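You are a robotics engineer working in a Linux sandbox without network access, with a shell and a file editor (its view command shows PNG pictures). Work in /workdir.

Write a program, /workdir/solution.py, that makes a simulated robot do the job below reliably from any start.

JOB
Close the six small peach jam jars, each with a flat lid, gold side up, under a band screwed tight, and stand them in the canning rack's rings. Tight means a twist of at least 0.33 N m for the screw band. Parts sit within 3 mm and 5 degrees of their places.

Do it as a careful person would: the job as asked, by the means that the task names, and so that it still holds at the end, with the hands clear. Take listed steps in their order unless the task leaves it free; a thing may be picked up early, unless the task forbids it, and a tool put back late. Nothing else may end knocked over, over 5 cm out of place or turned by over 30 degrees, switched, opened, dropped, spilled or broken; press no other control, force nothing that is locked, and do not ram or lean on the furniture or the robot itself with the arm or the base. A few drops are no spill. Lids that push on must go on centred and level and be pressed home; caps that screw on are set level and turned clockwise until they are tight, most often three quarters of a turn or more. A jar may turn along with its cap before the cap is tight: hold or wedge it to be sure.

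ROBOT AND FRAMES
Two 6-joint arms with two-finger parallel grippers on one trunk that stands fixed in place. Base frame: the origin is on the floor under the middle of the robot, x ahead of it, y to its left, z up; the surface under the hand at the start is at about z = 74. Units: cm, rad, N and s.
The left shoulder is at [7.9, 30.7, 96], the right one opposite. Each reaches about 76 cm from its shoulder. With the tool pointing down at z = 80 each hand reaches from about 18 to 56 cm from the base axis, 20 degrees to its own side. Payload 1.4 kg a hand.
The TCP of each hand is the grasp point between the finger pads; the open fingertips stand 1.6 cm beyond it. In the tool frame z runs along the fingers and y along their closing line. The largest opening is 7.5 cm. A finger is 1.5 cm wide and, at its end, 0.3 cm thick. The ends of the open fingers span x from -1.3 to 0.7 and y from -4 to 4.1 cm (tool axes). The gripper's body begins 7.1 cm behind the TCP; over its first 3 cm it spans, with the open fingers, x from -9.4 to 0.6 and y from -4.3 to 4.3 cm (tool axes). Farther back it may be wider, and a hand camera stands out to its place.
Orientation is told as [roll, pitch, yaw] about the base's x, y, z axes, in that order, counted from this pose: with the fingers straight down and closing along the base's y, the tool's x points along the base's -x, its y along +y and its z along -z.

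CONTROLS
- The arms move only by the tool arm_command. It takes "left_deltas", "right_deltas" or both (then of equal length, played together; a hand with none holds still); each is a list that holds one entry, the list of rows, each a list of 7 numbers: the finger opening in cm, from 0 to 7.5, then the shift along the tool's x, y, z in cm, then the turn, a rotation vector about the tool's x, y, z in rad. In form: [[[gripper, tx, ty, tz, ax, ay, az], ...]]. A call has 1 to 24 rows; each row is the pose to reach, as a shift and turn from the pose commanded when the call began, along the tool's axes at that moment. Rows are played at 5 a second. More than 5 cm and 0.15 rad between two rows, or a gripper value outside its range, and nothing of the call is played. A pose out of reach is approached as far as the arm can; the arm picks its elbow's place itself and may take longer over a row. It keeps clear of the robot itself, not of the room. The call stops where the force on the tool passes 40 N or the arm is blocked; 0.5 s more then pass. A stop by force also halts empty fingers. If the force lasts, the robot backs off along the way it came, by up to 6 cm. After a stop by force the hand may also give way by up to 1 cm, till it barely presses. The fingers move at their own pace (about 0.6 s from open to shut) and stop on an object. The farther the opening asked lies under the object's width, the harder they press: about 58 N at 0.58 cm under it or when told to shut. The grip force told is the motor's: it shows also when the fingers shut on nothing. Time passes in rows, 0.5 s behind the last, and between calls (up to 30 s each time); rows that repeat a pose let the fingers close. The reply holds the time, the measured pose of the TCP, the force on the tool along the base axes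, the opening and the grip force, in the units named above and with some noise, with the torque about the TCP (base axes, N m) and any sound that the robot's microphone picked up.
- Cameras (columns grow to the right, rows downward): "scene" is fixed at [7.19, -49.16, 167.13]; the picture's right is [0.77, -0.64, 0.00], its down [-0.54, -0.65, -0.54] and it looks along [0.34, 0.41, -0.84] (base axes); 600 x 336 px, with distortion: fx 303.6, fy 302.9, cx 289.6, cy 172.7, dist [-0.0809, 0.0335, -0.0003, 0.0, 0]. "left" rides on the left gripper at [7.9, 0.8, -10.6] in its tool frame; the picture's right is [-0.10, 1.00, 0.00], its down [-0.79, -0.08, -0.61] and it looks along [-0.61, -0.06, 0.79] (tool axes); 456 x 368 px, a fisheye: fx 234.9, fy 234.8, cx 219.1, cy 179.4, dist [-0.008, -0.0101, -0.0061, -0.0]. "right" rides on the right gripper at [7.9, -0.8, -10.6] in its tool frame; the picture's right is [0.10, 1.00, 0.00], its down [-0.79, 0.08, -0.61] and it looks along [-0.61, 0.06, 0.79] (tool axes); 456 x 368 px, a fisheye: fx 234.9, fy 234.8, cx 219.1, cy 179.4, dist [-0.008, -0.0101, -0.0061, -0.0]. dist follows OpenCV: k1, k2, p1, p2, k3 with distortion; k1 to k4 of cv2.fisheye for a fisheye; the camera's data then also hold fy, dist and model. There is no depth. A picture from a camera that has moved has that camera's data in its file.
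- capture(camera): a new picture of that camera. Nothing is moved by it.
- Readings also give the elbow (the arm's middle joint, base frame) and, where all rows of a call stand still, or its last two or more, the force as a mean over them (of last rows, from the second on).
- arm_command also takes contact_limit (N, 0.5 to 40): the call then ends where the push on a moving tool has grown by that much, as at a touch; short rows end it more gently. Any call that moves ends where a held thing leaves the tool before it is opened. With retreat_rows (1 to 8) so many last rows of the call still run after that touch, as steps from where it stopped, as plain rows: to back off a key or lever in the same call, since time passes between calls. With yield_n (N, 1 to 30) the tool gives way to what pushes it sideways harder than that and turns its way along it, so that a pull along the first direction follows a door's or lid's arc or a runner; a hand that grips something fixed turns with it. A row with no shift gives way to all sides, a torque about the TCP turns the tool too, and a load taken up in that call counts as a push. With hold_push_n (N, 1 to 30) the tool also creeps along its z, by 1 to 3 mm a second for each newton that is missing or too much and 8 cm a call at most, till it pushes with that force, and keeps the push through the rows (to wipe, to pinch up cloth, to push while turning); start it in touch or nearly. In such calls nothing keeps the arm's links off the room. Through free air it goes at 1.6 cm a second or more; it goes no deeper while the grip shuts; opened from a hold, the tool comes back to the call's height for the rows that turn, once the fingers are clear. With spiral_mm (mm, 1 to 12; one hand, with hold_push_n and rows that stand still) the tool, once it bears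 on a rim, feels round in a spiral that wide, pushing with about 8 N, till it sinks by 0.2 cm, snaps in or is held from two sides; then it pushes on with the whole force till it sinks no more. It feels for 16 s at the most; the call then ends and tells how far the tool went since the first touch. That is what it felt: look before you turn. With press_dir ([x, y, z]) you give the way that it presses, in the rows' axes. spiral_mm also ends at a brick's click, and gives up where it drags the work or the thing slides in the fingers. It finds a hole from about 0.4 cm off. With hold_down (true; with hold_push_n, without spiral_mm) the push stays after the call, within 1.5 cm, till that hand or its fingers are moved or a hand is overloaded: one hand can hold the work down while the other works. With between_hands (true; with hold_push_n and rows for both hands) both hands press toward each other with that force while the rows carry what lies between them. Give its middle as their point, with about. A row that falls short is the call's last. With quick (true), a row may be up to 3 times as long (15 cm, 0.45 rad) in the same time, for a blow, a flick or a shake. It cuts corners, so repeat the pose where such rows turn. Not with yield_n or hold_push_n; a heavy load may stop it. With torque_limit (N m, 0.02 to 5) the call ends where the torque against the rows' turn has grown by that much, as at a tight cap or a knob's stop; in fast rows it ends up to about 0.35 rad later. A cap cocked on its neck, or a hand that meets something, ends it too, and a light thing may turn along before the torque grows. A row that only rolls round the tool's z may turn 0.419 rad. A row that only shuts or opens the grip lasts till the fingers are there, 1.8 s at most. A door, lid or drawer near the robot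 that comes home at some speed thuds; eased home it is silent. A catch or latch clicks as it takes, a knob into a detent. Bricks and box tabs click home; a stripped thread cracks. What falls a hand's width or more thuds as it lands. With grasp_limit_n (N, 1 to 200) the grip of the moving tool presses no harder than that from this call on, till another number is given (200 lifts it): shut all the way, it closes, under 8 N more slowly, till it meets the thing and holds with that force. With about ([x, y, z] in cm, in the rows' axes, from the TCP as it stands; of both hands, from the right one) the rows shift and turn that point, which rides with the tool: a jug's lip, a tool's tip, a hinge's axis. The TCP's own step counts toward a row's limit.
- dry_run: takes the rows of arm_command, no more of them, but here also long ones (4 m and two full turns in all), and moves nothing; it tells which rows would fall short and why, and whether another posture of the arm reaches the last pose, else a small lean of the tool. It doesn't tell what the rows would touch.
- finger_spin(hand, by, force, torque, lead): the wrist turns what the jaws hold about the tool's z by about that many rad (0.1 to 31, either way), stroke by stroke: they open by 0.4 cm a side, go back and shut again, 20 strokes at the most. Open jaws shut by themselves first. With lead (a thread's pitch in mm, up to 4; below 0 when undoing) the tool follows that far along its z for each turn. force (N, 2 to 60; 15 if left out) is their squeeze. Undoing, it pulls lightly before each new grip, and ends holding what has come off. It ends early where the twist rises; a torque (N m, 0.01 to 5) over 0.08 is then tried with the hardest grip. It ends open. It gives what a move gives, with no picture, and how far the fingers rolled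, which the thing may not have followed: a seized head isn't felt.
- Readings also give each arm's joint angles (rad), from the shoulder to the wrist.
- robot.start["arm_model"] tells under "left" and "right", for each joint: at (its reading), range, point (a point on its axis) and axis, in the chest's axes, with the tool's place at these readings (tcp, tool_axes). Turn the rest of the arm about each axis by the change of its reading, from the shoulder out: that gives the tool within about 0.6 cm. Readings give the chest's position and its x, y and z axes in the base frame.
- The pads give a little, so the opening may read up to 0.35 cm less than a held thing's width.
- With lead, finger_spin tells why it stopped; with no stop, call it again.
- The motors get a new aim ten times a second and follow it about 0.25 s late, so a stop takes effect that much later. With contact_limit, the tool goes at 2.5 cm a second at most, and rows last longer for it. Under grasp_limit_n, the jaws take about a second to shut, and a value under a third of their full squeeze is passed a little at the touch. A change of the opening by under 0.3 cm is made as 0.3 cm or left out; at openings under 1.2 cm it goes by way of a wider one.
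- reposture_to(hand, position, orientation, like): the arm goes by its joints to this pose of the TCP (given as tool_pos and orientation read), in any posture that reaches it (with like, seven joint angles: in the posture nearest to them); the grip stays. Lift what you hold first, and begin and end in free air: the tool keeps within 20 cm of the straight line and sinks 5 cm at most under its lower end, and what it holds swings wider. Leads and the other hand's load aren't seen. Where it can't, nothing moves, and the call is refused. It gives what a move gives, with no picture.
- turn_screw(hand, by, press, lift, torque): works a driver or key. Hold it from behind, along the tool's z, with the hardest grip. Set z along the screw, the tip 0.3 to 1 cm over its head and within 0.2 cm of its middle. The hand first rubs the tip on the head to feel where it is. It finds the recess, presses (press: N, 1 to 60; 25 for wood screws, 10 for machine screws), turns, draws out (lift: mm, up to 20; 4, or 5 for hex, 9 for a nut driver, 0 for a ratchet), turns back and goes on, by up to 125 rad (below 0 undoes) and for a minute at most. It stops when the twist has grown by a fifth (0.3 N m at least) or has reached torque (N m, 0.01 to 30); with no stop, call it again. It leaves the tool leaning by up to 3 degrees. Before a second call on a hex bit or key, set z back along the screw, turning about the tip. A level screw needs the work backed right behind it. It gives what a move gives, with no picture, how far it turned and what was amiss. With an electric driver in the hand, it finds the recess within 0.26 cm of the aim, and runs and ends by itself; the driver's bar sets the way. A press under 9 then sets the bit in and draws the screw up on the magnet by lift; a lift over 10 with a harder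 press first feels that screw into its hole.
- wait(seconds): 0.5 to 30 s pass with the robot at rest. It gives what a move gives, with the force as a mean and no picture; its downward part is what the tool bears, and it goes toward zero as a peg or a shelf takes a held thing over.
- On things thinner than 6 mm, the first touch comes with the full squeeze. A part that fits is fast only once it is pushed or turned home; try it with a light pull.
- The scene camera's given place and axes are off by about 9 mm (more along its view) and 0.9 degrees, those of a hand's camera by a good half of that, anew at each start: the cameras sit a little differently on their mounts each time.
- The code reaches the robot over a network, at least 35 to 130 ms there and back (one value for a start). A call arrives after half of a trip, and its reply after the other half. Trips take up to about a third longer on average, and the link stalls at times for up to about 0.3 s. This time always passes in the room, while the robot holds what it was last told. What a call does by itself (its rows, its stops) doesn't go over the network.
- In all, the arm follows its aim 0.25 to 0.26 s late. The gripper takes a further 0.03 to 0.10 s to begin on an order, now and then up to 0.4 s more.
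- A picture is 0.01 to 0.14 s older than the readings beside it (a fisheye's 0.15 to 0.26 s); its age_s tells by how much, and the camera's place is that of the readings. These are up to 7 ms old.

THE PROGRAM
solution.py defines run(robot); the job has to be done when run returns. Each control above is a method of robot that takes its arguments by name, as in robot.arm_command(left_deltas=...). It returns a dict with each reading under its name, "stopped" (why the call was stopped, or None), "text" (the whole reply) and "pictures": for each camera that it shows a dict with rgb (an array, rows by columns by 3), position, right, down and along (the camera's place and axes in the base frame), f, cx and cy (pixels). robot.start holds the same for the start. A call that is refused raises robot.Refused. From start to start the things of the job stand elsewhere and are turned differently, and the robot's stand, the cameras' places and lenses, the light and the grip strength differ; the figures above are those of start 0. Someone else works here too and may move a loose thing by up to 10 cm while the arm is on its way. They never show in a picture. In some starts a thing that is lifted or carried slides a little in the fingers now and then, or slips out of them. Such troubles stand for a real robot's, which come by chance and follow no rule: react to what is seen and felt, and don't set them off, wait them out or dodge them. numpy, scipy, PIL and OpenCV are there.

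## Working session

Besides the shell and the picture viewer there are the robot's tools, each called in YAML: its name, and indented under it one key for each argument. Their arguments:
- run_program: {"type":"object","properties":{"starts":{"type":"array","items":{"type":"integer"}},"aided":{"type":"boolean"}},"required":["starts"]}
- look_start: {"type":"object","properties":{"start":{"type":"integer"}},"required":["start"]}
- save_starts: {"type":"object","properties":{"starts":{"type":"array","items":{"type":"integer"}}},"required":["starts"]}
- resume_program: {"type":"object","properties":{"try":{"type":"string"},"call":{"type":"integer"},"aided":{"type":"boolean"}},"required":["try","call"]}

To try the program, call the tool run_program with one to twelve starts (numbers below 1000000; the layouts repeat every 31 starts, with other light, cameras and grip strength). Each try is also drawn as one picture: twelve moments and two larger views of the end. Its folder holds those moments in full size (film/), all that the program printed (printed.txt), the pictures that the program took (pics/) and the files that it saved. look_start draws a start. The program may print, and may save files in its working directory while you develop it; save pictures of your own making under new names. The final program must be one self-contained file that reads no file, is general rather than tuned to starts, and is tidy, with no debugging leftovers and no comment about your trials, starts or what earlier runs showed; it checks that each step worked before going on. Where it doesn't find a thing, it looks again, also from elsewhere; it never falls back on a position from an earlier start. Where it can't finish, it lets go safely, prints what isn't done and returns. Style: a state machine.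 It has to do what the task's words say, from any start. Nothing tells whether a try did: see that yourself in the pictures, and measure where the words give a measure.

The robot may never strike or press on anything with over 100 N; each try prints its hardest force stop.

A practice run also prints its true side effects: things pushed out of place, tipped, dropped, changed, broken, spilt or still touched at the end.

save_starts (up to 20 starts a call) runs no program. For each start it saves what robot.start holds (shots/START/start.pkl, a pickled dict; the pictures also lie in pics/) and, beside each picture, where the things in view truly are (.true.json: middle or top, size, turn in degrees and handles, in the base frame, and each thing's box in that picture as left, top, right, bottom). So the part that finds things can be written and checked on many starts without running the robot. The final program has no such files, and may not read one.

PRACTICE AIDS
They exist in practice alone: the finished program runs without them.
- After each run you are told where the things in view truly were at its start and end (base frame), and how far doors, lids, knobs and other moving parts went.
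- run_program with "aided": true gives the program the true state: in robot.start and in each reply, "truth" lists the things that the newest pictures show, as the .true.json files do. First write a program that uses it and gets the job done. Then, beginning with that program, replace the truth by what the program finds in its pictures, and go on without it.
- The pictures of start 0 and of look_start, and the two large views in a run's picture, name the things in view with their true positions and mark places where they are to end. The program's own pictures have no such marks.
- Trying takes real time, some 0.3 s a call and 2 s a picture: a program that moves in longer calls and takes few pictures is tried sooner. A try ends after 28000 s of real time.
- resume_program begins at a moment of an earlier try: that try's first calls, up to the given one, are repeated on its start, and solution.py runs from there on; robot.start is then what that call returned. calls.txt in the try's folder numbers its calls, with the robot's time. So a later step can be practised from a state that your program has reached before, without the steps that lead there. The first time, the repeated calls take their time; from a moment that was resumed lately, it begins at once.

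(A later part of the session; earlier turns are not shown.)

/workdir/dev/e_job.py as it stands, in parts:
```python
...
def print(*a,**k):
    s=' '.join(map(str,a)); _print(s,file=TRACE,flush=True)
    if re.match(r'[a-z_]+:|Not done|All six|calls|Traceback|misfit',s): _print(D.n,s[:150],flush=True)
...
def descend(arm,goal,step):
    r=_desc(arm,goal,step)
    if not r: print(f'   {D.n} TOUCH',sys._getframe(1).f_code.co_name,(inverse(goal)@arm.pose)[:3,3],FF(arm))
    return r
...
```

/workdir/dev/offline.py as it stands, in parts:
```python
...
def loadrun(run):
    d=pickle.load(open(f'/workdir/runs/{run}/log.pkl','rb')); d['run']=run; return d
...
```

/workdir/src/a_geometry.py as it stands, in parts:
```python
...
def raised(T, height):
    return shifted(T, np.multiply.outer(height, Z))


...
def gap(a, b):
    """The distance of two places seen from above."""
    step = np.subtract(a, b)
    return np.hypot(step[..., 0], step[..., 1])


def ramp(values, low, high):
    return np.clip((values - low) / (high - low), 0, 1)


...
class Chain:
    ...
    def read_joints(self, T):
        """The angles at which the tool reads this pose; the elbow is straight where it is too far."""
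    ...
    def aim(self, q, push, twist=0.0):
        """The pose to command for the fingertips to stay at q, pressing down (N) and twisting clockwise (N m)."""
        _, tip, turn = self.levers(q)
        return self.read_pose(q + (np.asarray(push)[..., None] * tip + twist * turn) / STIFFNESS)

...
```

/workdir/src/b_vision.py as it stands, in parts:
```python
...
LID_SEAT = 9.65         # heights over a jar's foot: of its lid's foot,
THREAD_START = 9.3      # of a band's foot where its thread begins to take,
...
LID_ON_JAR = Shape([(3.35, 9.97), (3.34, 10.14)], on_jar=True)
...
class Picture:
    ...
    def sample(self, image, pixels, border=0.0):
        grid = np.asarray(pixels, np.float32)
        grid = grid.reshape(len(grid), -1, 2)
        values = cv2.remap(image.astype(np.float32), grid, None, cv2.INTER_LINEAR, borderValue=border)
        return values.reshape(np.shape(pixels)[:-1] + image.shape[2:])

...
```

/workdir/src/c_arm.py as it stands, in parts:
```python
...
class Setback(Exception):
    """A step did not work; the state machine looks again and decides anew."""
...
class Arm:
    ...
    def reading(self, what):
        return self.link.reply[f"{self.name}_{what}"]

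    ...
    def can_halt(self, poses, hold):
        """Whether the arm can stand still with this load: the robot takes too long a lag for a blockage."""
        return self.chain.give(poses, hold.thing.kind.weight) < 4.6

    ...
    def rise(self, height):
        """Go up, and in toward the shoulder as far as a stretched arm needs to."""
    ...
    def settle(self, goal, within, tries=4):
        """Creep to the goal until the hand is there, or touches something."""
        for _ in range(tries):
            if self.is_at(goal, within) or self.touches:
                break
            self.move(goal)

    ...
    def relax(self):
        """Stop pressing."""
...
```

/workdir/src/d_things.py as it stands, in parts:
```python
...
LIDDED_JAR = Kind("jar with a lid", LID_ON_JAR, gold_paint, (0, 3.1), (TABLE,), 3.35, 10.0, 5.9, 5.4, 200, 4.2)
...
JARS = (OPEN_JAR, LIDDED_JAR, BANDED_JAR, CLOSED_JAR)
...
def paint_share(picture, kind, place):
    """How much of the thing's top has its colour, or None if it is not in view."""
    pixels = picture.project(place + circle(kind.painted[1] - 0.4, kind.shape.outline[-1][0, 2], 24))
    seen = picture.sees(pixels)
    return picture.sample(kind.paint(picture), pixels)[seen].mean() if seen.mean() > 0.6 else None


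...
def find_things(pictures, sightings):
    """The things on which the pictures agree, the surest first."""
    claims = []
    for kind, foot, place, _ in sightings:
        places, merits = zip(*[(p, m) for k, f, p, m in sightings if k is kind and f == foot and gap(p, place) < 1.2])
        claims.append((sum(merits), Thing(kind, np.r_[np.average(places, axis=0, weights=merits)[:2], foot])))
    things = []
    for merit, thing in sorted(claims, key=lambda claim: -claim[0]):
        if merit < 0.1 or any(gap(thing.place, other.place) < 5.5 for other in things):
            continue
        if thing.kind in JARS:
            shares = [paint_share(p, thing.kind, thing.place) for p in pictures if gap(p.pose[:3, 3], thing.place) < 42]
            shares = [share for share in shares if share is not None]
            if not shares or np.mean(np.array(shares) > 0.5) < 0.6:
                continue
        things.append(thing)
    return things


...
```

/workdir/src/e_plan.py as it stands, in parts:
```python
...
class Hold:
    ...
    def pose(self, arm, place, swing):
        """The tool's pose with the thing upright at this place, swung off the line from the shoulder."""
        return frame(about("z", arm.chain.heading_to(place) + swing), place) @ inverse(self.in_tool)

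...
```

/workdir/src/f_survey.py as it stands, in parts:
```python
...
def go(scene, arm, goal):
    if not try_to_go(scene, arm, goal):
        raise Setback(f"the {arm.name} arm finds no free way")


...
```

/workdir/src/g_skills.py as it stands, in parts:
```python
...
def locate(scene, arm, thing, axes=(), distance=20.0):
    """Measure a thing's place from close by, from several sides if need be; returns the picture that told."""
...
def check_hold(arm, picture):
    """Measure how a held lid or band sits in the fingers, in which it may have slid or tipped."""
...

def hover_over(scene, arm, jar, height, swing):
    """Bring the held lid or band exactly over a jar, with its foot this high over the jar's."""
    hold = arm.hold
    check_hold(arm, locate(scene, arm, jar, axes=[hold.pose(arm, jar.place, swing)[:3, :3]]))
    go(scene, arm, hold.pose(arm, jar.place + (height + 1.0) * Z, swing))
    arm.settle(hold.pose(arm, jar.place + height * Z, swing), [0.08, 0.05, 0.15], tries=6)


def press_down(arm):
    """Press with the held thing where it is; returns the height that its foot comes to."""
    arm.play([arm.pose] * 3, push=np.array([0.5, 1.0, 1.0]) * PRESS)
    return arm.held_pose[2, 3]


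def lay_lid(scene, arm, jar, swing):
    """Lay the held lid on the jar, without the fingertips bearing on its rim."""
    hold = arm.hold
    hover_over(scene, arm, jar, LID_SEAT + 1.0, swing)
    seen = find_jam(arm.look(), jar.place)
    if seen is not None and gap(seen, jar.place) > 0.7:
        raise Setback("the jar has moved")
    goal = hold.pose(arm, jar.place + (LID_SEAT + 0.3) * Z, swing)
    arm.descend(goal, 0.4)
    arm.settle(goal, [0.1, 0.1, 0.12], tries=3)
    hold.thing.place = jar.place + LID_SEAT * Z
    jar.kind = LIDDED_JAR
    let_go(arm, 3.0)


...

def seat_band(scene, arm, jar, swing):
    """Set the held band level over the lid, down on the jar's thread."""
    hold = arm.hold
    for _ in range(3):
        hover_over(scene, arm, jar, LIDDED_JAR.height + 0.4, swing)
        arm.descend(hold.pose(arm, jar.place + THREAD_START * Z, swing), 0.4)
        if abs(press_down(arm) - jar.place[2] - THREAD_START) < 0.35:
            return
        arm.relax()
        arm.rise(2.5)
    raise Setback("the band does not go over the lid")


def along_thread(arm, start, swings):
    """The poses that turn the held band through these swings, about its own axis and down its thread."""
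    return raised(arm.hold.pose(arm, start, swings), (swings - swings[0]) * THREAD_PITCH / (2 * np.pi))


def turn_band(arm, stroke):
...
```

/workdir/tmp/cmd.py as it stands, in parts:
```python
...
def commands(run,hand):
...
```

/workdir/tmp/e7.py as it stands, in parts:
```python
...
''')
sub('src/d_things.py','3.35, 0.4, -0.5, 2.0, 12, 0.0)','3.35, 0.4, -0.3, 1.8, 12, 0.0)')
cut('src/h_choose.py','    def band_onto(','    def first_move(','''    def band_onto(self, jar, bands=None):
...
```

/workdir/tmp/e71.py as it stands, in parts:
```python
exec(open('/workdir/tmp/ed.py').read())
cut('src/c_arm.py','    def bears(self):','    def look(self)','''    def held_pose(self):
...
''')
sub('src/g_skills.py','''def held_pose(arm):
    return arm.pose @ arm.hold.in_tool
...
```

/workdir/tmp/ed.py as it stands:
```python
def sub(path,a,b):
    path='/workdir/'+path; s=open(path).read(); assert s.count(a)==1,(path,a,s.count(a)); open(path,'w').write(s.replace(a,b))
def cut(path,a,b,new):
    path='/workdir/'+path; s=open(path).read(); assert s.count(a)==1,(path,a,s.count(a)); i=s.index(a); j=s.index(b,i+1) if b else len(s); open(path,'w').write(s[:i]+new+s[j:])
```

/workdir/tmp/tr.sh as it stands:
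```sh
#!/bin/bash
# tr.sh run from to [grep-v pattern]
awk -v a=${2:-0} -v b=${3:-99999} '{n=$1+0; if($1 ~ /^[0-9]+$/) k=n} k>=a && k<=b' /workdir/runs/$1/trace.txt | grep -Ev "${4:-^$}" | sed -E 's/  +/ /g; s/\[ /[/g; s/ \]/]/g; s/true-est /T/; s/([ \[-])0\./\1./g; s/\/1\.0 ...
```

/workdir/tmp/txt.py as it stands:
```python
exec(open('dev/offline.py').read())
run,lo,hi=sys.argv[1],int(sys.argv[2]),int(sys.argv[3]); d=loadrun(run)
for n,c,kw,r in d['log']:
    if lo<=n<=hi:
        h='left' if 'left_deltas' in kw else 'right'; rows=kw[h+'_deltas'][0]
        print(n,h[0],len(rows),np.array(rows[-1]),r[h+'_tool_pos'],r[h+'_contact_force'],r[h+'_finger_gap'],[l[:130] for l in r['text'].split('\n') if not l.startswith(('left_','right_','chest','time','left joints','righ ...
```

```bash
cd /workdir; cat > tmp/p.py <<'EOF'
from ed import *
sub('src/d_things.py', '''    """How much of the thing's top has its colour, or None if it is not in view."""''', '''    """How much of the thing's top has its colour, or glares; None if it is not in view."""''')
sub('src/d_things.py', '''    return picture.sample(kind.paint(picture), pixels)[seen].mean() if seen.mean() > 0.6 else None''',
'''    paint = np.maximum(kind.paint(picture), ramp(picture.bright, 1.08, 1.18))
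    return picture.sample(paint, pixels)[seen].mean() if seen.mean() > 0.6 else None''')
cut('src/d_things.py', '''        if merit < 0.1 or any(gap(thing.place''', '''    return things
''', '''        shares = [paint_share(p, thing.kind, thing.place) for p in pictures if gap(p.pose[:3, 3], thing.place) < 42]
        painted = thing.kind not in JARS or np.mean([share for share in shares if share is not None] or [1.0]) > 0.25
        if merit >= 0.1 and painted and all(gap(thing.place, other.place) >= 5.5 for other in things):
            things.append(thing)
''')
EOF
cd tmp && python3 p.py; cd ..; python3 - <<'EOF'
exec(open('/workdir/tmp/ed.py').read())
cut('src/d_things.py', '''        shares = [paint_share(p, thing.kind''', '''    return things
''', '''        if merit < 0.1 or any(gap(thing.place, other.place) < 5.5 for other in things):
            continue
        shares = [paint_share(p, thing.kind, thing.place) for p in pictures if gap(p.pose[:3, 3], thing.place) < 42]
        if thing.kind not in JARS or np.mean([share for share in shares if share is not None] or [1.0]) > 0.25:
            things.append(thing)
''')
EOF
tmp/tr.sh 045_start40 565 586; python3 tmp/txt.py 045_start40 576 581 | cut -c1-330;  tmp/tr.sh 045_start9 385 406; python3 tmp/txt.py 045_start9 396 400 | cut -c1-330; cat tmp/cmd.py; sed -n 108,204p src/a_geometry.py
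```

```text
565 STAND_IN_RACK left closed jar [27.68 -27.4 74.16] lean .75 .0 > [53.5 9.51 74.55] -.25
 569 locate BAND_ON_JAR d[-.19 -.39 .19] s0.81 T[.63 .42 -.19]
 571 last_loo BAND_ON_JAR d[-.12 .19 .16] s0.76 T[.76 .23 -.34]
 578 grasp [27.37 -27.6 74.34] F[1.4 -1.2 -.1] M[. -.02 .] w7.08
 [579] stopped: stopped in row 7 (left hand): the arm was blocked; the commanded pose is now the measured one
stand_in_rack: stopped in row 7 (left hand): the arm was blocked; the commanded pose is now the measured one
579 RECOVER 
 580 release [26.51 -25.63 74.39] F[.2 -1.2 -3.4] M[-.02 -.03 -.01] w7.08
586 SURVEY 
 {'open jar': 4, 'closed jar': 1, 'lid': 4, 'band': 4} ledge 14.7
576 l 4 [ 7.5  -0.05 -0.03 -0.26  0.    0.   -0.  ] [27.35, -28.6, 84.86] [-0.3, -1.7, 0.0] 7.5 ['stops so far: 1, the hardest at 40 N']
577 l 4 [ 7.5  -0.11 -0.03 -0.1   0.    0.    0.  ] [27.33, -28.53, 84.94] [-0.2, -2.1, 0.5] 7.5 ['stops so far: 1, the hardest at 40 N']
578 l 2 [0. 0. 0. 0. 0. 0. 0.] [27.31, -28.51, 84.93] [1.4, -1.2, -0.1] 7.08 ['stops so far: 1, the hardest at 40 N']
579 l 7 [ 0.   -6.42 -0.22 -2.92  0.   -0.13  0.01] [26.83, -27.39, 85.03] [0.2, -1.2, -3.4] 7.08 ['stops so far: 2, the hardest at 40 N', 'stopped in row 7 (left hand): the arm was blocked; the commanded pose is now the measured one']
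581 l 2 [7.5 0.  0.  0.  0.  0.  0. ] [27.13, -28.2, 85.94] [-0.1, -1.2, -0.8] 7.5 ['stops so far: 2, the hardest at 40 N']
386 STAND_IN_RACK left closed jar [27.92 -27.44 74.07] lean .75 .0 > [53.47 9.5 74.55] .0
 390 locate BAND_ON_JAR d[-.24 -.37 .17] s0.78 T[.54 .41 -.17]
 392 last_loo BAND_ON_JAR d[-.14 .07 .13] s0.73 T[.69 .34 -.29]
 398 grasp [27.54 -27.73 74.29] F[.4 -1.1 .] M[-.01 .08 .02] w7.07
 [399] stopped: stopped in row 7 (left hand): the arm was blocked; the commanded pose is now the measured one
stand_in_rack: stopped in row 7 (left hand): the arm was blocked; the commanded pose is now the measured one
399 RECOVER 
 400 release [26.88 -25.72 74.32] F[-.6 -.3 -3.4] M[.01 -.05 .02] w7.07
406 SURVEY 
 {'open jar': 4, 'closed jar': 2, 'lid': 4, 'band': 4} ledge 14.7
396 l 4 [ 7.5  -0.12  0.   -0.28 -0.    0.   -0.  ] [27.42, -28.64, 84.73] [0.5, -1.0, 0.5] 7.51 
397 l 4 [ 7.5  -0.28  0.07 -0.06 -0.   -0.   -0.  ] [27.47, -28.66, 85.0] [0.3, -0.9, -0.1] 7.51 
398 l 2 [0. 0. 0. 0. 0. 0. 0.] [27.52, -28.59, 85.01] [0.4, -1.1, 0.0] 7.07 
399 l 7 [ 0.   -6.36 -0.26 -3.02  0.   -0.14  0.01] [27.14, -27.37, 85.11] [-0.6, -0.3, -3.4] 7.07 ['stops so far: 1', 'stopped in row 7 (left hand): the arm was blocked; the commanded pose is now the measured one']
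exec(open('dev/offline.py').read())
def commands(run,hand):
    "call -> (commanded pose, read pose, reply)"
    J=job_at(run,0); a=J.left if hand=='left' else J.right; d=J.d; cmd=a.read_pose; out={}
    for n,c,kw,r in d['log']:
        a.link.reply.update(r)
        if hand+'_deltas' in kw:
            row=np.array(kw[hand+'_deltas'][0][-1]); cmd=cmd@frame(rot(row[4:]),row[1:4])
            if r['stopped'] or 'out of reach' in r['text']: cmd=a.read_pose
            out[n]=(cmd,a.read_pose,r)
    return a,out
if __name__=='__main__':
    run,hand,lo,hi=sys.argv[1],sys.argv[2],int(sys.argv[3]),int(sys.argv[4]); a,out=commands(run,hand)
    np.set_printoptions(precision=3)
    for n,(c,m,r) in out.items():
        if lo<=n<=hi: q=a.chain.read_joints(m); print(n,m[:3,3].round(1),(c-m)[:3,3].round(1),'q',q.round(2),'dq',a.chain.read_joints(c)-q,r[hand+'_contact_force'],r['stopped'] or '')
        points = apply(chest, np.array(model["point"])[JOINTS])
        axes = np.array(model["axis"])[JOINTS] @ chest[:3, :3].T
        U, _, V = np.linalg.svd(np.array(model["tool_axes"]).T)
        tool = chest @ frame(U @ V, model["tcp"])
        centre = points[5] + axes[5] * ((points[4] - points[5]) @ axes[5])
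        self.shoulder, self.centre = points[0], apply(inverse(tool), centre)
        flat = self.in_plane(np.vstack([points[1:4], centre]))
        upper, fore, wrist = np.diff(flat)
        self.root = flat[0]
        self.lengths = np.array([abs(upper), abs(fore), wrist * np.exp(1j * self.wrist_angles(tool)[2])])
        q = self.read_joints(tool)
        signs = np.sign(np.sum(self.links(q)[1] * axes, axis=1))
        spans = np.array(model["range"])[JOINTS] - np.array(model["at"])[JOINTS, None]
        self.low, self.high = q + np.sort(signs[:, None] * spans).T
        self.offsets, self.base = np.zeros(6), np.eye(4)

    def heading_to(self, place):
        return np.arctan2(place[..., 1] - self.shoulder[1], place[..., 0] - self.shoulder[0])

    def distance_to(self, place):
        return gap(place, self.shoulder)

    def in_plane(self, place):
        """A place in the arm's upright plane, as a complex number."""
        return self.distance_to(place) + 1j * (place[..., 2] - self.shoulder[2])

    def wrist_angles(self, T):
        """For a pose of the tool: the wrist's centre in the arm's plane, its heading, and the pitch, yaw and roll."""
        centre = apply(T, self.centre)
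        heading = self.heading_to(centre)
        M = about("z", -heading) @ T[..., :3, :3] @ TOOL_DOWN
        return (self.in_plane(centre), heading, np.arctan2(M[..., 0, 2], M[..., 2, 2]),
                -np.arcsin(np.clip(M[..., 1, 2], -1, 1)), np.arctan2(M[..., 1, 0], M[..., 1, 1]))

    def read_joints(self, T):
        """The angles at which the tool reads this pose; the elbow is straight where it is too far."""
        centre, heading, pitch, yaw, roll = self.wrist_angles(T)
        upper, fore, wrist = self.lengths
        span = centre - wrist * np.exp(-1j * pitch) - self.root
        elbow = np.arccos(np.clip(((abs(span) ** 2 - upper ** 2 - fore ** 2) / (2 * upper * fore)).real, -1, 1))
        shoulder = np.angle((upper + fore * np.exp(-1j * elbow)) / span)
        return np.stack([heading, shoulder, elbow, pitch - shoulder - elbow, yaw, roll], axis=-1)

    def links(self, q):
        """The tool's pose as it reads at these angles, and each joint's axis and place."""
        pitches = np.cumsum(q[..., 1:4], axis=-1)
        flat = self.root + np.cumsum(self.lengths * np.exp(-1j * pitches), axis=-1)
        flat = np.concatenate([np.broadcast_to([0, self.root], flat[..., :2].shape), flat, flat[..., 2:]], axis=-1)
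        plane = about("z", q[..., 0])
        points = self.shoulder + flat.real[..., None] * plane[..., None, :, 0] + flat.imag[..., None] * Z
        yawed = plane @ about("y", pitches[..., 2]) @ about("x", q[..., 4])
        R = yawed @ about("z", q[..., 5]) @ TOOL_DOWN
        axes = np.stack([plane[..., 2], *[plane[..., 1]] * 3, yawed[..., 0], yawed[..., 2]], axis=-2)
        return frame(R, points[..., 5, :] - R @ self.centre), axes, points

    def read_pose(self, q):
        return self.links(q)[0]

    def levers(self, q):
        """The torques on the joints (N m): of the arm's weight, of a newton on the fingertips, and of a twist."""
        T, axes, points = self.links(q)
        masses = np.concatenate([points[..., 2:5, :], apply(T, [[-4.0, 0.0, -10.0], PINCH])], axis=-2)
        arms = (masses[..., None, :, :] - points[..., None, :]) / 100
        lever = axes[..., 1, None] * arms[..., 0] - axes[..., 0, None] * arms[..., 1]
        return (lever[..., :4] * BORNE) @ WEIGHTS, lever[..., 4], -axes[..., 2]

    def sag(self, q, load):
        own, tip, _ = self.levers(q)
        return SAG * (own + np.asarray(load)[..., None] * tip)

    def aim(self, q, push, twist=0.0):
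        """The pose to command for the fingertips to stay at q, pressing down (N) and twisting clockwise (N m)."""
        _, tip, turn = self.levers(q)
        return self.read_pose(q + (np.asarray(push)[..., None] * tip + twist * turn) / STIFFNESS)

    def true_pose(self, q, load=0.0):
        return self.base @ self.read_pose(q + self.offsets + self.sag(q, load))

    def true_joints(self, T, load=0.0):
        q = self.read_joints(inverse(self.base) @ T) - self.offsets
        return q - self.sag(q - self.sag(q, load), load)

    def give(self, T, load):
        """How far the soft joints let the hand sink under a load at this pose."""
        q = self.read_joints(inverse(self.base) @ T)
        return np.linalg.norm((self.aim(q, -load) - self.read_pose(q))[..., :3, 3], axis=-1)

    def bend(self, T):
        return self.read_joints(inverse(self.base) @ T)[..., 2]

    def reaches(self, T, margin=0.07, bend=0.25):
        """Whether the arm gets to a pose, clear of its joints' ends and with its elbow this bent."""
        q = self.read_joints(inverse(self.base) @ T)
        slack = np.minimum(q - self.offsets - self.low, self.high - q + self.offsets).min(axis=-1)
        return (slack > margin) & (q[..., 2] + np.minimum(-self.offsets[2], 0) > bend)
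```

```bash
cd /workdir; cat > tmp/t.py <<'EOF'
exec(open('tmp/cmd.py').read().split("if __name__")[0])
rows=[]
for run in [r[5:] for r in sorted(glob.glob('runs/045_*')+glob.glob('runs/029_*'))]:
  for hand in('left','right'):
    a,out=commands(run,hand); ns=sorted(out); d=loadrun(run); L={n:kw for n,c,kw,r in d['log']}
    for n,m in zip(ns,ns[1:]):
        kw=L[n]
        if kw.get('grasp_limit_n')==200 and kw[hand+'_deltas'][0][0][0]==0 and out[n][1][2,3]<88:
            T=out[n][1]; q=a.chain.read_joints(T); g=np.linalg.norm((a.chain.aim(q,-4.3)-T)[:3,3])
            if g>4.2 and 6<out[n][2][hand+'_finger_gap']:
                R=np.array(L[m][hand+'_deltas'][0]); up=(R[:,1:4]@T[:3,:3].T)[:,2]
                rows.append((round(g,2),run,n,hand[0],'lean %.2f bend %.2f'%(np.arccos(-T[2,2]),q[2]),out[n][2][hand+'_finger_gap'],len(R),up[:8].round(1),'blocked' in (out[m][2]['stopped'] or '')))
for r in sorted(rows)[-32:]: print(*r)
EOF
python3 tmp/t.py
```

```text
5.46 045_start11 239 l lean 1.52 bend 1.57 6.24 2 [0. 0.] False
5.46 045_start11 1389 l lean 1.52 bend 1.57 6.27 2 [0. 0.] False
5.46 045_start18 772 l lean 1.56 bend 1.59 6.27 2 [0. 0.] False
5.46 045_start49 195 l lean 1.56 bend 1.58 6.26 2 [0. 0.] False
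5.46 045_start49 457 l lean 1.56 bend 1.59 6.22 2 [0. 0.] False
5.46 045_start49 1283 l lean 1.56 bend 1.59 6.24 2 [0. 0.] False
5.46 045_start49 1553 l lean 1.56 bend 1.58 6.24 2 [0. 0.] False
5.47 029_start17 780 l lean 1.54 bend 1.56 6.23 2 [0. 0.] False
5.47 029_start17 1106 l lean 1.54 bend 1.56 6.21 2 [0. 0.] False
5.47 045_start11 450 l lean 1.52 bend 1.57 6.21 2 [0. 0.] False
5.47 045_start11 764 l lean 1.52 bend 1.56 6.24 2 [0. 0.] False
5.47 045_start11 944 l lean 1.52 bend 1.57 6.24 2 [0. 0.] False
5.47 045_start11 1173 l lean 1.52 bend 1.57 6.27 2 [0. 0.] False
5.47 045_start18 1360 l lean 1.56 bend 1.58 6.19 2 [0. 0.] False
5.48 029_start17 936 l lean 1.54 bend 1.55 6.23 2 [0. 0.] False
5.48 045_start12 191 l lean 1.57 bend 1.56 6.23 2 [0. 0.] False
5.48 045_start12 336 l lean 1.57 bend 1.56 6.26 2 [0. 0.] False
5.48 045_start18 608 l lean 1.55 bend 1.58 6.21 2 [0. 0.] False
5.49 029_start0 826 l lean 1.06 bend 0.97 6.6 7 [1.5 3.4 5.5 7.4 7.7 7.7 7.7] False
5.49 045_start12 174 l lean 1.57 bend 1.56 6.26 2 [0. 0.] False
5.6 029_start12 175 l lean 1.57 bend 1.57 6.29 2 [0. 0.] False
5.6 029_start12 616 l lean 1.57 bend 1.57 6.26 2 [0. 0.] False
5.61 029_start12 376 l lean 1.57 bend 1.57 6.29 2 [0. 0.] False
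5.75 029_start9 1457 l lean 1.14 bend 0.95 6.62 7 [1.6 3.6 5.8 7.8 8.1 8.1 8.1] True
5.93 045_start19 1005 l lean 1.09 bend 0.47 6.57 22 [1.8 4.1 6.4 8.2 8.1 8.1 7.9 7.8] False
5.94 029_start9 1367 l lean 1.29 bend 1.13 6.57 7 [1.7 3.7 6.  8.1 8.3 8.3 8.3] False
5.98 029_start19 1142 l lean 1.23 bend 0.76 6.6 7 [1.7 3.7 6.  8.1 8.3 8.3 8.3] False
6.03 029_start15 974 l lean 1.15 bend 0.70 6.57 7 [1.7 3.7 6.  8.1 8.3 8.3 8.3] False
6.04 029_start9 1309 l lean 1.29 bend 1.05 6.59 7 [1.7 3.8 6.1 8.2 8.5 8.5 8.5] True
6.04 045_start9 1082 l lean 1.29 bend 1.04 6.59 21 [1.8 4.2 6.7 8.6 8.5 8.4 8.2 8. ] False
6.09 045_start40 1463 l lean 1.30 bend 1.01 6.64 21 [1.8 4.2 6.6 8.5 8.5 8.4 8.2 8. ] False
6.19 029_start19 1047 l lean 1.23 bend 0.76 6.57 7 [1.7 3.8 6.2 8.3 8.6 8.6 8.6] True
```

```bash
cd /workdir; sed -i 's/for r in sorted(rows)\[-32:\]: print(\*r)/for r in sorted(rows):\n    if r[7]>2 and (r[1][:3]=="045" or r[-1]): print(*r)/' tmp/t.py; python3 tmp/t.py; python3 tmp/cmd.py 045_start40 left 574 581; python3 tmp/cmd.py 045_start9 left 1080 1085
```

```text
574 [ 28.  -30.6  87.8] [ 0.5 -0.1 -0.7] q [-1.21 -0.56  0.68 -0.97 -0.03  0.01] dq [ 0.003  0.033 -0.038  0.014  0.014 -0.007] [-0.4, -0.1, -0.5] 
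575 [ 27.4 -28.8  84.8] [ 0.4  0.  -0.5] q [-1.21 -0.62  0.92 -1.14 -0.03  0.01] dq [ 0.004  0.02  -0.025  0.016  0.01  -0.007] [-0.6, -0.9, 1.0] 
576 [ 27.4 -28.6  84.9] [ 0.4  0.  -0.4] q [-1.21 -0.63  0.93 -1.14 -0.03  0.01] dq [ 0.004  0.019 -0.028  0.022  0.007 -0.008] [-0.3, -1.7, 0.0] 
577 [ 27.3 -28.5  84.9] [ 0.4 -0.  -0.3] q [-1.21 -0.64  0.93 -1.14 -0.03  0.01] dq [ 0.004  0.022 -0.038  0.029  0.006 -0.007] [-0.2, -2.1, 0.5] 
578 [ 27.3 -28.5  84.9] [ 0.4 -0.1 -0.3] q [-1.21 -0.64  0.94 -1.14 -0.03  0.01] dq [ 0.004  0.023 -0.04   0.031  0.006 -0.01 ] [1.4, -1.2, -0.1] 
579 [ 26.8 -27.4  85. ] [0. 0. 0.] q [-1.21 -0.64  0.89 -1.02 -0.04  0.01] dq [0. 0. 0. 0. 0. 0.] [0.2, -1.2, -3.4] stopped in row 7 (left hand): the arm was blocked; the commanded pose is now the measured one
581 [ 27.1 -28.2  85.9] [-0.3  0.8 -0.9] q [-1.21 -0.64  0.89 -1.06 -0.05  0.01] dq [-0.     0.005  0.002  0.038  0.001 -0.001] [-0.1, -1.2, -0.8] 
1080 [68.6 57.9 83.4] [-2.5  2.8  2.6] q [ 0.43 -0.47  1.05 -1.86 -0.04  0.  ] dq [ 0.041 -0.1    0.079  0.027  0.02  -0.103] [-0.7, -1.2, 1.1] 
1081 [68.6 58.  83.4] [-2.5  2.8  2.7] q [ 0.43 -0.47  1.04 -1.86 -0.03  0.  ] dq [ 0.043 -0.101  0.082  0.021  0.011 -0.104] [-0.4, -0.7, 0.3] 
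1082 [68.7 58.  83.5] [-2.6  2.8  2.7] q [ 0.43 -0.47  1.04 -1.86 -0.03  0.  ] dq [ 0.043 -0.102  0.082  0.024  0.015 -0.105] [-0.8, -0.4, 0.5] 
1083 [50.2 40.1 85.7] [-0.1  2.   6.1] q [ 0.24 -1.12  2.29 -2.45 -0.04  0.01] dq [ 0.027 -0.169  0.016  0.032  0.015 -0.103] [0.5, -0.3, -5.4] 
1084 [34.1  3.  94.2] [ 0.6 -0.4  2.8] q [-0.75 -1.7   2.45 -2.05 -0.04 -0.  ] dq [-0.025 -0.058 -0.058  0.079  0.058 -0.026] [-0.5, -0.1, -3.3] 
1085 [ 28.8 -10.8  86. ] [ 0.2 -0.4  1.8] q [-1.05 -1.1   2.23 -2.44 -0.03 -0.  ] dq [-0.009 -0.047 -0.009  0.03   0.029  0.003] [-1.3, -0.2, -3.8] Traceback (most recent call last):
  File "/workdir/tmp/t.py", line 14, in <module>
    if r[7]>2 and (r[1][:3]=="045" or r[-1]): print(*r)
       ^^^^^^
ValueError: The truth value of an array with more than one element is ambiguous. Use a.any() or a.all()
```

```bash
cd /workdir; sed -i 's/if r\[7\]>2 and/if r[6]>2 and/' tmp/t.py; python3 tmp/t.py; python3 - <<'EOF'
exec(open('dev/offline.py').read())
d=loadrun('045_start40')
for n,c,kw,r in d['log']:
    if n==579: print(np.array(kw['left_deltas'][0])); print(r['text'])
EOF
```

```text
4.22 045_start18 988 l lean 1.18 bend 1.96 6.6 7 [1.2 2.7 4.6 6.1 6.4 6.4 6.4] False
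4.26 045_start19 621 l lean 0.77 bend 0.98 6.63 7 [1.2 2.7 4.5 6.  6.3 6.3 6.3] False
4.34 045_start19 204 l lean 0.78 bend 0.82 7.07 7 [1.2 2.8 4.7 6.3 6.5 6.5 6.5] False
4.39 045_start9 450 l lean 0.84 bend 1.09 7.07 7 [1.2 2.8 4.7 6.3 6.6 6.6 6.6] False
4.42 045_start18 879 l lean 1.19 bend 2.00 6.56 7 [1.2 2.8 4.7 6.4 6.6 6.6 6.6] False
4.52 045_start9 398 l lean 0.84 bend 0.91 7.07 7 [1.3 2.9 4.8 6.5 6.7 6.7 6.7] True
4.53 045_start40 578 l lean 0.84 bend 0.94 7.08 7 [1.3 2.9 4.8 6.5 6.7 6.7 6.7] True
4.61 029_start9 453 l lean 1.14 bend 1.24 7.09 7 [1.3 3.  5.  6.8 7.  7.  7. ] True
4.7 045_start12 229 l lean 0.90 bend 0.95 6.6 7 [1.3 2.9 4.8 6.5 6.8 6.8 6.8] False
4.8 045_start19 280 r lean 1.07 bend 0.91 6.57 8 [1.5 3.5 5.5 7.  6.9 6.8 6.9 6.9] False
5.24 045_start11 1262 l lean 1.01 bend 1.01 6.57 18 [1.5 3.6 5.7 7.3 7.3 7.2 7.  6.8] False
5.4 045_start13 291 r lean 0.95 bend 0.47 6.63 24 [1.6 3.7 5.7 7.4 7.3 7.2 7.6 8.9] False
5.75 029_start9 1457 l lean 1.14 bend 0.95 6.62 7 [1.6 3.6 5.8 7.8 8.1 8.1 8.1] True
5.93 045_start19 1005 l lean 1.09 bend 0.47 6.57 22 [1.8 4.1 6.4 8.2 8.1 8.1 7.9 7.8] False
6.04 029_start9 1309 l lean 1.29 bend 1.05 6.59 7 [1.7 3.8 6.1 8.2 8.5 8.5 8.5] True
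6.04 045_start9 1082 l lean 1.29 bend 1.04 6.59 21 [1.8 4.2 6.7 8.6 8.5 8.4 8.2 8. ] False
6.09 045_start40 1463 l lean 1.30 bend 1.01 6.64 21 [1.8 4.2 6.6 8.5 8.5 8.4 8.2 8. ] False
6.19 029_start19 1047 l lean 1.23 bend 0.76 6.57 7 [1.7 3.8 6.2 8.3 8.6 8.6 8.6] True
[[ 0.   -1.34 -0.04 -0.41  0.   -0.03  0.  ]
 [ 0.   -2.92 -0.09 -1.09  0.   -0.06  0.  ]
 [ 0.   -4.68 -0.16 -1.98  0.   -0.1   0.  ]
 [ 0.   -6.24 -0.21 -2.75  0.   -0.13  0.01]
 [ 0.   -6.42 -0.22 -2.92  0.   -0.13  0.01]
 [ 0.   -6.42 -0.22 -2.92  0.   -0.13  0.01]
 [ 0.   -6.42 -0.22 -2.92  0.   -0.13  0.01]]
time: 1076.1
left_tool_pos: [26.83, -27.39, 85.03]
left_orientation: [-0.054, -0.763, -1.196]
left_contact_force: [0.2, -1.2, -3.4]
left_mean force: [0.09, -0.6, -5.46]
left_wrist_torque: [-0.02, -0.03, -0.01]
left_finger_gap: 7.08
left_gripper_force: 51.5
left_joint angles: [1.21, 0.932, 0.0, 1.133, 0.314, 1.525, 0.01]
left_elbow: [14.21, 8.3, 111.68]
right_tool_pos: [24.04, -53.57, 97.06]
right_orientation: [-0.014, -0.27, -0.904]
right_contact_force: [0.2, 0.9, 0.7]
right_mean force: [0.06, 0.26, -0.38]
right_wrist_torque: [0.05, 0.02, 0.0]
right_finger_gap: 7.5
right_gripper_force: 0.2
right_joint angles: [-0.911, 0.01, 0.0, 1.84, 1.019, 1.583, -0.005]
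right_elbow: [7.39, -31.79, 122.41]
left joints allow a turn about the tool's z of: [2.094, -2.094]
chest position: [-0.01, 0.0, 96.0]
chest axes: [[1.0, 0.0, 0.0], [0.0, 1.0, 0.0], [0.0, 0.0, 1.0]]
stops so far: 2, the hardest at 40 N
stopped in row 7 (left hand): the arm was blocked; the commanded pose is now the measured one
```

```bash
cd /workdir; sed -i 's/hold.thing.kind.weight) < 4.6/hold.thing.kind.weight) < 4.0/' src/c_arm.py; cat > tmp/seats.py <<'EOF'
import re,sys,numpy as np
np.set_printoptions(precision=2,suppress=True,linewidth=200)
def v(s): return np.array(s.split(),float)
for run in sys.argv[1:]:
    L=open(f'runs/{run}/trace.txt').read().split('\n'); out=[]; h=None; T=None
    for l in L:
        m=re.search(r'locate LID_ON_JAR.*true-est \[(.*?)\]',l)
        if m: T=v(m.group(1))
        m=re.search(r'(\d+) hover_over +\[(.*?)\]',l)
        if m: h=v(m.group(2)); touch=''
        m=re.search(r'TOUCH seat_band \[(.*?)\]',l)
        if m: touch='t%.1f'%-v(m.group(1))[2]
        m=re.search(r'(\d+) press_down ([\d.]+) \[(.*?)\] F\[(.*?)\] M\[(.*?)\]',l)
        if m and h is not None:
            p,F,M=v(m.group(3)),v(m.group(4)),v(m.group(5)); out.append(f"{m.group(1)}:{touch} z{p[2]-83.3:+.2f} s{np.hypot(*(p-h)[:2]):.1f} L{np.hypot(*M[:2])/F[2]*100:.1f}"); h=None; q=p
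        m=re.search(r'turn_band +\[(.*?)\]',l)
        if m and out: out[-1]+=' w%.1f'%np.hypot(*(v(m.group(1))-q)[:2])
    print(run,' | '.join(out))
EOF
python3 tmp/seats.py $(cd runs; ls -d 045_*)
```

```text
045_start11 221:t0.9 z+0.29 s0.2 L3.4 w0.5 | 431: z+0.08 s0.1 L3.4 w0.5 | 618: z+0.63 s0.1 L2.9 | 633:t0.7 z+0.65 s0.1 L3.1 | 646:t0.7 z+0.64 s0.1 L2.9 | 745: z-0.02 s0.2 L2.8 w0.9 | 924: z-0.10 s0.1 L3.2 w0.7 | 1153: z-0.03 s0.1 L3.1 w1.3 | 1355:t0.8 z+0.47 s0.1 L2.8 | 1371: z-0.01 s0.2 L2.2 w0.5
045_start12 157:t0.5 z+0.28 s0.1 L2.9 w3.5 | 320: z+0.01 s0.2 L1.4 w0.4 | 473: z-0.03 s0.1 L3.2 w1.0
045_start13 353: z+0.25 s0.5 L2.0 w0.7 | 579: z+0.18 s0.3 L1.5 w0.4 | 831: z+0.02 s0.0 L3.2 w0.7 | 984: z+0.22 s0.4 L0.9 w0.4 | 1166: z+0.21 s0.1 L1.5 w0.7
045_start18 213: z-0.07 s0.1 L1.4 w0.2 | 423: z-0.08 s0.2 L2.2 w0.8 | 590: z-0.09 s0.4 L4.1 w0.4 | 738: z-0.07 s0.3 L3.2 w1.9 | 1051: z-0.01 s0.1 L0.8 w1.3 | 1308: z+0.13 s0.1 L2.4 w0.5
045_start19 154: z-0.03 s0.3 L3.1 w1.3 | 337:t0.6 z+0.38 s0.5 L2.3 | 353: z+0.07 s0.1 L0.6 w0.8 | 500:t0.1 z-0.04 s0.1 L3.0 w0.6 | 709: z-0.12 s0.2 L3.3 w1.0 | 922: z-0.06 s0.1 L2.7 w0.7 | 1173: z-0.09 s0.4 L2.0 w0.3
045_start38 173: z+0.01 s0.1 L1.9 w0.5 | 425: z+0.03 s0.3 L1.5 w0.5 | 620: z+0.02 s0.2 L1.5 w0.5 | 829:t0.0 z-0.15 s0.3 L1.9 w0.9 | 1038: z+0.07 s0.2 L2.3 w0.7 | 1274:t0.3 z+0.08 s0.1 L0.6 w0.9
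045_start40 170:t0.6 z-0.55 s0.1 L1.1 | 182:t0.5 z+0.24 s0.8 L3.4 w3.6 | 505: z+0.05 s0.1 L2.7 w1.7 | 861:t0.7 z+0.39 s0.1 L3.1 | 872:t0.7 z+0.49 s0.2 L1.4 | 884: z-0.29 s0.4 L3.7 w0.7 | 1096: z-0.11 s0.2 L2.7 w1.9 | 1343: z-0.12 s0.4 L2.5 w1.6 | 1559:t0.7 z-0.36 s0.4 L1.8 w0.3
045_start45 206:t0.8 z-0.34 s0.3 L0.4 w0.2 | 450: z+0.57 s0.2 L3.0 | 465: z+0.60 s0.1 L3.3 | 479: z+0.61 s0.1 L2.7 | 554: z-0.07 s0.3 L2.7 w1.8 | 740: z-0.19 s0.1 L1.9 w0.0 | 921: z-0.30 s0.3 L3.3 w0.3 | 1069: z+0.06 s0.1 L1.6 w1.3 | 1255:t0.5 z+0.00 s0.1 L0.5 w1.6
045_start49 176: z+0.06 s0.2 L1.3 w0.3 | 438: z+0.05 s0.1 L2.2 w0.7 | 764: z+0.03 s0.0 L3.1 w0.5 | 919: z-0.02 s0.3 L1.3 w1.6 | 1248: z+0.09 s0.1 L2.9 w0.5 | 1501: z+0.12 s0.1 L1.6 w0.5
045_start6 156: z+0.07 s0.3 L2.5 w1.2 | 355: z+0.00 s0.1 L3.4 w0.8 | 556: z+0.07 s0.1 L2.7 w0.2 | 735: z+0.05 s0.2 L2.0 w0.6 | 919: z+0.03 s0.2 L2.8 w0.9 | 1106: z+0.04 s0.2 L3.7 w0.7
045_start7 261:t0.1 z-0.02 s0.1 L0.9 w1.3 | 555: z-0.29 s0.3 L2.4 w0.5 | 782: z+0.03 s0.2 L2.4 w0.4 | 997: z+0.04 s0.2 L1.8 w0.5 | 1199: z+0.08 s0.3 L1.3 w0.2 | 1292:t0.1 z+0.00 s0.1 L2.3 w0.1 | 1502: z-0.49 s0.3 L0.5 | 1518: z+0.04 s0.1 L2.9 w0.6
045_start9 152: z-0.12 s0.2 L2.3 w1.8 | 345: z+0.02 s0.3 L3.4 w1.0 | 573: z-0.09 s0.3 L2.6 w1.5 | 773: z-0.12 s0.3 L2.2 w1.7 | 940: z-0.08 s0.3 L1.5 w1.1 | 1172: z-0.13 s0.2 L0.9 w2.0
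```

```bash
cd /workdir; for a in "045_start11 600 650" "045_start11 725 746" "045_start11 1335 1372" "045_start45 435 480" "045_start45 540 555" "045_start40 850 885"; do echo $a; tmp/tr.sh $a | grep -E "LID_ON|check_ho|press_down|PUT_B" | cut -c1-125; done
```

```text
045_start11 600 650
 608 check_ho BAND d[-.03 .1 .08] s0.90/0.91 T[.12 -.06 -.12]
 611 locate LID_ON_JAR d[-.05 .03 -.05] s0.77 T[.22 -.15 .05]
 611 check_ho BAND d[. .01 .02] s0.84/0.90 T[.12 -.24 -.11] t1
 618 press_down 83.93 [25.88 5.92 83.93] F[-.3 1.4 14.7] M[-.39 .18 -.01] w7.14
 624 locate LID_ON_JAR d[.07 -.07 .] s0.78 T[.15 -.08 -.]
 624 check_ho BAND d[.01 -. .02] s0.85/0.90 T[.09 -.18 -.09]
 633 press_down 83.94 [25.95 5.85 83.95] F[.6 1.1 13.1] M[-.36 .19 .] w7.14
 639 locate LID_ON_JAR d[-.03 .08 .02] s0.75 T[.18 -.16 -.02]
 639 check_ho BAND d[.01 . .02] s0.84/0.90 T[.15 -.21 -.18] t1
 646 press_down 83.94 [26.06 5.86 83.94] F[-1.8 -1.1 12.8] M[-.36 .11 .01] w7.14
045_start11 725 746
 733 check_ho BAND d[.08 .01 .07] s0.89/0.90 T[.19 .02 -.22]
 736 locate LID_ON_JAR d[. -.07 -.04] s0.83 T[.13 -.11 .04]
 736 check_ho BAND d[. -. .02] s0.82/0.90 T[.1 -.19 -.22] t1
 745 press_down 83.27 [26.02 5.72 83.28] F[-.4 -.1 8.5] M[-.24 -.02 -.02] w7.11
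045_start11 1335 1372
 1343 check_ho BAND d[-.51 -.12 .09] s0.90/0.90 T[.11 -.09 -.19]
 1346 locate LID_ON_JAR d[-.02 . -.04] s0.78 T[.19 -.17 .04]
 1346 check_ho BAND d[-. -. -.] s0.88/0.90 T[.14 -.2 -.13] t1
 1355 press_down 83.76 [25.99 5.51 83.77] F[-1. -1.1 10.8] M[-.28 .1 -.01] w7.2
 1360 locate LID_ON_JAR d[.08 -.1 -.04] s0.78 T[.11 -.08 .04]
 1360 check_ho BAND d[.01 -.02 .1] s0.83/0.89 T[.12 -.18 -.27] t2
 1371 press_down 83.28 [25.94 5.42 83.29] F[-.2 -.3 9.2] M[.2 -.01 .] w7.2
045_start45 435 480
 437 check_ho BAND d[.02 .3 -.01] s0.91/0.93 T[.3 .39 -.37]
 440 locate LID_ON_JAR d[-.04 .29 -.03] s0.87 T[.18 -.14 .03]
 440 check_ho BAND d[-. .01 .02] s0.78/0.92 T[.08 -.24 -.21] t1
 450 press_down 83.86 [26.45 7.01 83.87] F[-.9 -.1 13.] M[-.35 .17 -.04] w7.15
 456 locate LID_ON_JAR d[.09 .01 -.01] s0.83 T[.09 -.15 .01]
 456 check_ho BAND d[.02 -.02 .04] s0.82/0.92 T[.1 -.24 -.13]
 465 press_down 83.89 [26.48 6.88 83.9] F[-.7 -.9 11.3] M[-.36 .1 -.06] w7.15
 470 locate LID_ON_JAR d[-.01 .01 -.02] s0.80 T[.1 -.16 .02]
 470 check_ho BAND d[. . .01] s0.83/0.92 T[.08 -.24 -.2]
 479 press_down 83.91 [26.6 6.96 83.91] F[-1.9 .4 13.8] M[-.34 .16 -.03] w7.15
045_start45 540 555
 541 check_ho BAND d[. .15 .29] s0.93/0.92 T[.43 .35 -.46]
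 544 locate LID_ON_JAR d[.12 -.19 -.01] s0.82 T[.16 -.13 .01]
 544 check_ho BAND d[.02 .01 .05] s0.83/0.91 T[.12 -.23 -.23] t1
 554 press_down 83.23 [26.32 6.72 83.23] F[-1.1 -.9 7.8] M[.21 -.03 .05] w7.22
045_start40 850 885
 850 locate LID_ON_JAR d[-.1 -.08 -.07] s0.95 T[.23 -.29 .07]
 850 check_ho BAND d[.01 -.01 .03] s0.79/0.92 T[.24 -.4 -.07] t1
 861 press_down 83.69 [25.82 .61 83.69] F[-.4 .5 13.] M[-.35 .2 -.05] w7.14
 866 locate LID_ON_JAR d[-.58 -.42 .03] s0.74 T[-.38 -.89 -.03]
 866 check_ho BAND d[-.11 -.02 .12] s0.55/0.91 T[.33 -.39 -.35] t2
 872 press_down 83.79 [25.4 .43 83.79] F[. .9 13.9] M[-.17 .08 .] w7.14
 878 locate LID_ON_JAR d[-.21 -.48 .01] s0.96 T[-.17 -.41 -.01]
 878 check_ho BAND d[-.01 -.03 -.12] s0.68/0.93 T[.29 -.4 -.15] t2
 884 press_down 83.00 [24.73 -.4 83.01] F[1.7 .8 9.2] M[-.27 .21 -.02] w7.14
```

```bash
cd /workdir; python3 - <<'EOF'
exec(open('/workdir/tmp/ed.py').read())
cut('src/g_skills.py','def hover_over(','def press_down','''def hover_over(scene, arm, jar, offset, swing):
    """Bring the held lid or band exactly over a jar, with its foot at this offset from the jar's."""
    hold = arm.hold
    check_hold(arm, locate(scene, arm, jar, axes=[hold.pose(arm, jar.place, swing)[:3, :3]]))
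    goal = hold.pose(arm, jar.place + offset, swing)
    go(scene, arm, raised(goal, 1.0))
    arm.settle(goal, [0.08, 0.05, 0.15], tries=6)


''')
sub('src/g_skills.py','hover_over(scene, arm, jar, LID_SEAT + 1.0, swing)','hover_over(scene, arm, jar, (LID_SEAT + 1.0) * Z, swing)')
cut('src/g_skills.py','def seat_band(','def along_thread','''def seat_band(scene, arm, jar, swing):
    """Set the held band level over the lid, down on the jar's thread; if it stays on the lid, the wrist feels where."""
    hold, aside = arm.hold, np.zeros(3)
    for _ in range(4):
        hover_over(scene, arm, jar, aside + (LIDDED_JAR.height + 0.4) * Z, swing)
        arm.descend(hold.pose(arm, jar.place + aside + THREAD_START * Z, swing), 0.4)
        high = press_down(arm) - jar.place[2] - THREAD_START
        if abs(high) < 0.35:
            return
        if high > 0:
            toward = np.cross(Z, arm.reading("wrist_torque"))
            aside += 0.14 * toward / max(np.linalg.norm(toward), 0.2)
        arm.relax()
        arm.rise(2.5)
    raise Setback("the band does not go over the lid")


''')
EOF
tmp/tr.sh 045_start7 1180 1230 | cut -c1-150; tmp/tr.sh 045_start18 870 900 | cut -c1-150; tmp/tr.sh 045_start6 195 215 | cut -c1-150;  tmp/tr.sh 045_start13 415 470 | cut -c1-150; tmp/tr.sh 045_start11 100 130
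```

```text
 1180 locate BAND d[.12 .05 .04] s0.90 
 1182 last_loo BAND d[-.04 .04 .04] s0.90 
 1186 grasp [29.27 33.3 74.08] F[1.5 .1 -.5] M[-.01 .06 .03] w7.17
 1187 lift [28.94 33.29 76.39] F[-.3 .1 -.4] M[.02 .02 -.01] w7.17
 1188 check_ho BAND d[-.03 -.12 .01] s0.88/0.86 
 1191 locate LID_ON_JAR d[-.21 -.4 -.01] s0.79 T[.18 .27 .01]
 1191 check_ho BAND d[-.03 .05 .04] s0.83/0.86 
 1195 hover_over [24.3 -15.85 84.25] F[-.3 .9 .3] M[. -.01 -.01] w7.17
 1199 press_down 83.37 [24.53 -15.96 83.38] F[-.3 .4 11.4] M[-.15 .02 .02] w7.17
 1201 release [24.57 -16.08 83.5] F[-.7 .5 5.] M[-.07 . .] w7.17
1203 REGRIP_BAND 
 1208 locate LOOSE_ON_JAR d[.14 .08 .17] s0.68 T[.04 .19 -.17]
 1210 last_loo LOOSE_ON_JAR d[.11 . .28] s0.74 T[-.07 .19 -.45]
 1219 grasp [24.4 -15.87 74.45] F[-.4 .5 .] M[-.03 . -.04] w7.31
 1220 press_down 74.29 [24.44 -15.65 74.3] F[.1 .1 4.4] M[.04 -.02 .02] w7.31
1220 START_THREAD 
 1223 turn_band [24.31 -15.98 74.32] F[-.3 -1. .] M[.02 -.02 .02] w7.31
start_thread: the band has not taken the jar's thread
1224 RECOVER 
 870 locate JAR d[-.02 -.09 -.01] s0.83 T[.36 -.28 .01]
 872 last_loo JAR d[-.01 -.19 .12] s0.82 T[.36 -.09 -.11]
 879 grasp [50.22 56.2 74.11] F[. .7 1.1] M[-.09 .19 -.02] w6.56
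 881 lift [50.09 56. 75.97] F[.3 1.1 -5.] M[-.03 .05 .04] w6.56
 892 TOUCH lower [-1.39 .16 -.35] F[-.4 -.1 1.7] M[-.15 .1 .] w6.58
shift: something is in the way of the open jar, or it has slid in the fingers
895 RECOVER 
 196 release [26.17 .97 73.75] F[.7 1.1 .7] M[-.03 -.13 -.02] w7.08
198 SHIFT left band [23.17 9.33 74.] lean .30 1.8 > [30.46 -17.24 74.] -1.8
 201 locate BAND d[.07 -.33 -.17] s0.78 T[.26 -.04 .17]
 203 last_loo BAND d[.09 -.01 .1] s0.85 T[.17 -.02 .06]
 208 grasp [23.35 8.97 73.94] F[.4 -.2 .3] M[.02 -.03 .04] w7.19
 209 lift [23.06 9.12 76.05] F[-.6 -.3 -.1] M[-.01 -.02 .05] w7.19
 210 check_ho BAND d[.05 -.03 .08] s0.82/0.93 T[.07 -.01 -.06] t1
shift: the left arm finds no free way
210 RECOVER 
 419 release [45.59 15.48 74.56] ring[-.13 .01 .01] F[-.4 -.1 1.5] M[-.04 .16 -.01] w7.06
421 CHECK_IN_RING 
 423 locate BAND_ON_JAR d[.06 .24 -.14] s0.89 T[-.05 -.41 .09]
 423 measure_ BAND_ON_JAR d[-.11 -.14 -.] s0.81 T[.06 -.27 -.05]
 423 rack_shift [-.21 .07 .]
 423 OFF [.04 .04 -.] T[-.11 -.16 -.05]
423 SHIFT left open jar [45.45 46.79 74.] lean 1.20 -.5 > [25.96 -37.56 74.] -.5
 427 locate JAR d[.12 .17 -.01] s0.67 T[.16 -.34 .01]
 430 last_loo JAR d[-.63 .07 -.01] s0.68 T[.79 -.41 .02]
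 436 grasp [44.93 46.99 73.98] F[-2.1 -.6 1.1] M[.11 .13 .04] w6.57
 [437] stopped: stopped in row 7 (left hand): the held thing left the tool; the commanded pose is now the measured one
shift: stopped in row 7 (left hand): the held thing left the tool; the commanded pose is now the measured one
437 RECOVER 
 438 release [45.55 47.14 77.52] F[-.9 .4 -.1] M[-.11 .18 .04] w0.18
443 SURVEY 
 {'open jar': 5, 'closed jar': 1, 'lid': 5, 'band': 5} ledge 18.7
469 SHIFT left open jar [56.29 42.02 74.] lean 1.20 .25 > [25.96 -37.56 74.] -.5
 101 release [26.01 -18.38 74.41] F[-.3 2. 4.1] M[-.02 .16 -.04] w6.63
104 PUT_LID right lid [39.62 -22.41 75.8] lean .00 .0 > [26.01 -18.38 83.65] .0
 108 locate LID d[.04 -.05 -.] s0.92 T[.14 -.03 .]
 110 last_loo LID d[.09 -.14 -.03] s0.70 T[.05 .11 .03]
 114 grasp [39.77 -22.67 75.77] F[-.2 .7 1.5] M[.04 -.01 .] w6.54
 115 lift [39.72 -22.64 77.86] F[.7 .5 -.3] M[. . .] w6.54
 116 check_ho LID d[-.04 .04 .1] s0.87/0.93 T[.09 .02 -.05]
 118 locate JAR d[.22 .38 .06] s0.52 T[.05 -.16 -.06]
 120 locate JAR d[.74 .53 .] s0.61 T[-.47 -.32 -.]
 120 check_ho LID d[.05 .04 -.04] s0.94/0.92 T[.1 -.25 -.59] t9
 124 hover_over [26.79 -17.88 84.56] F[.9 -.7 -.4] M[.01 . .] w6.54
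 125 jam [-.48 .58 .] T[.01 -.89 -.]
put_lid: the jar has moved
125 RECOVER 
```

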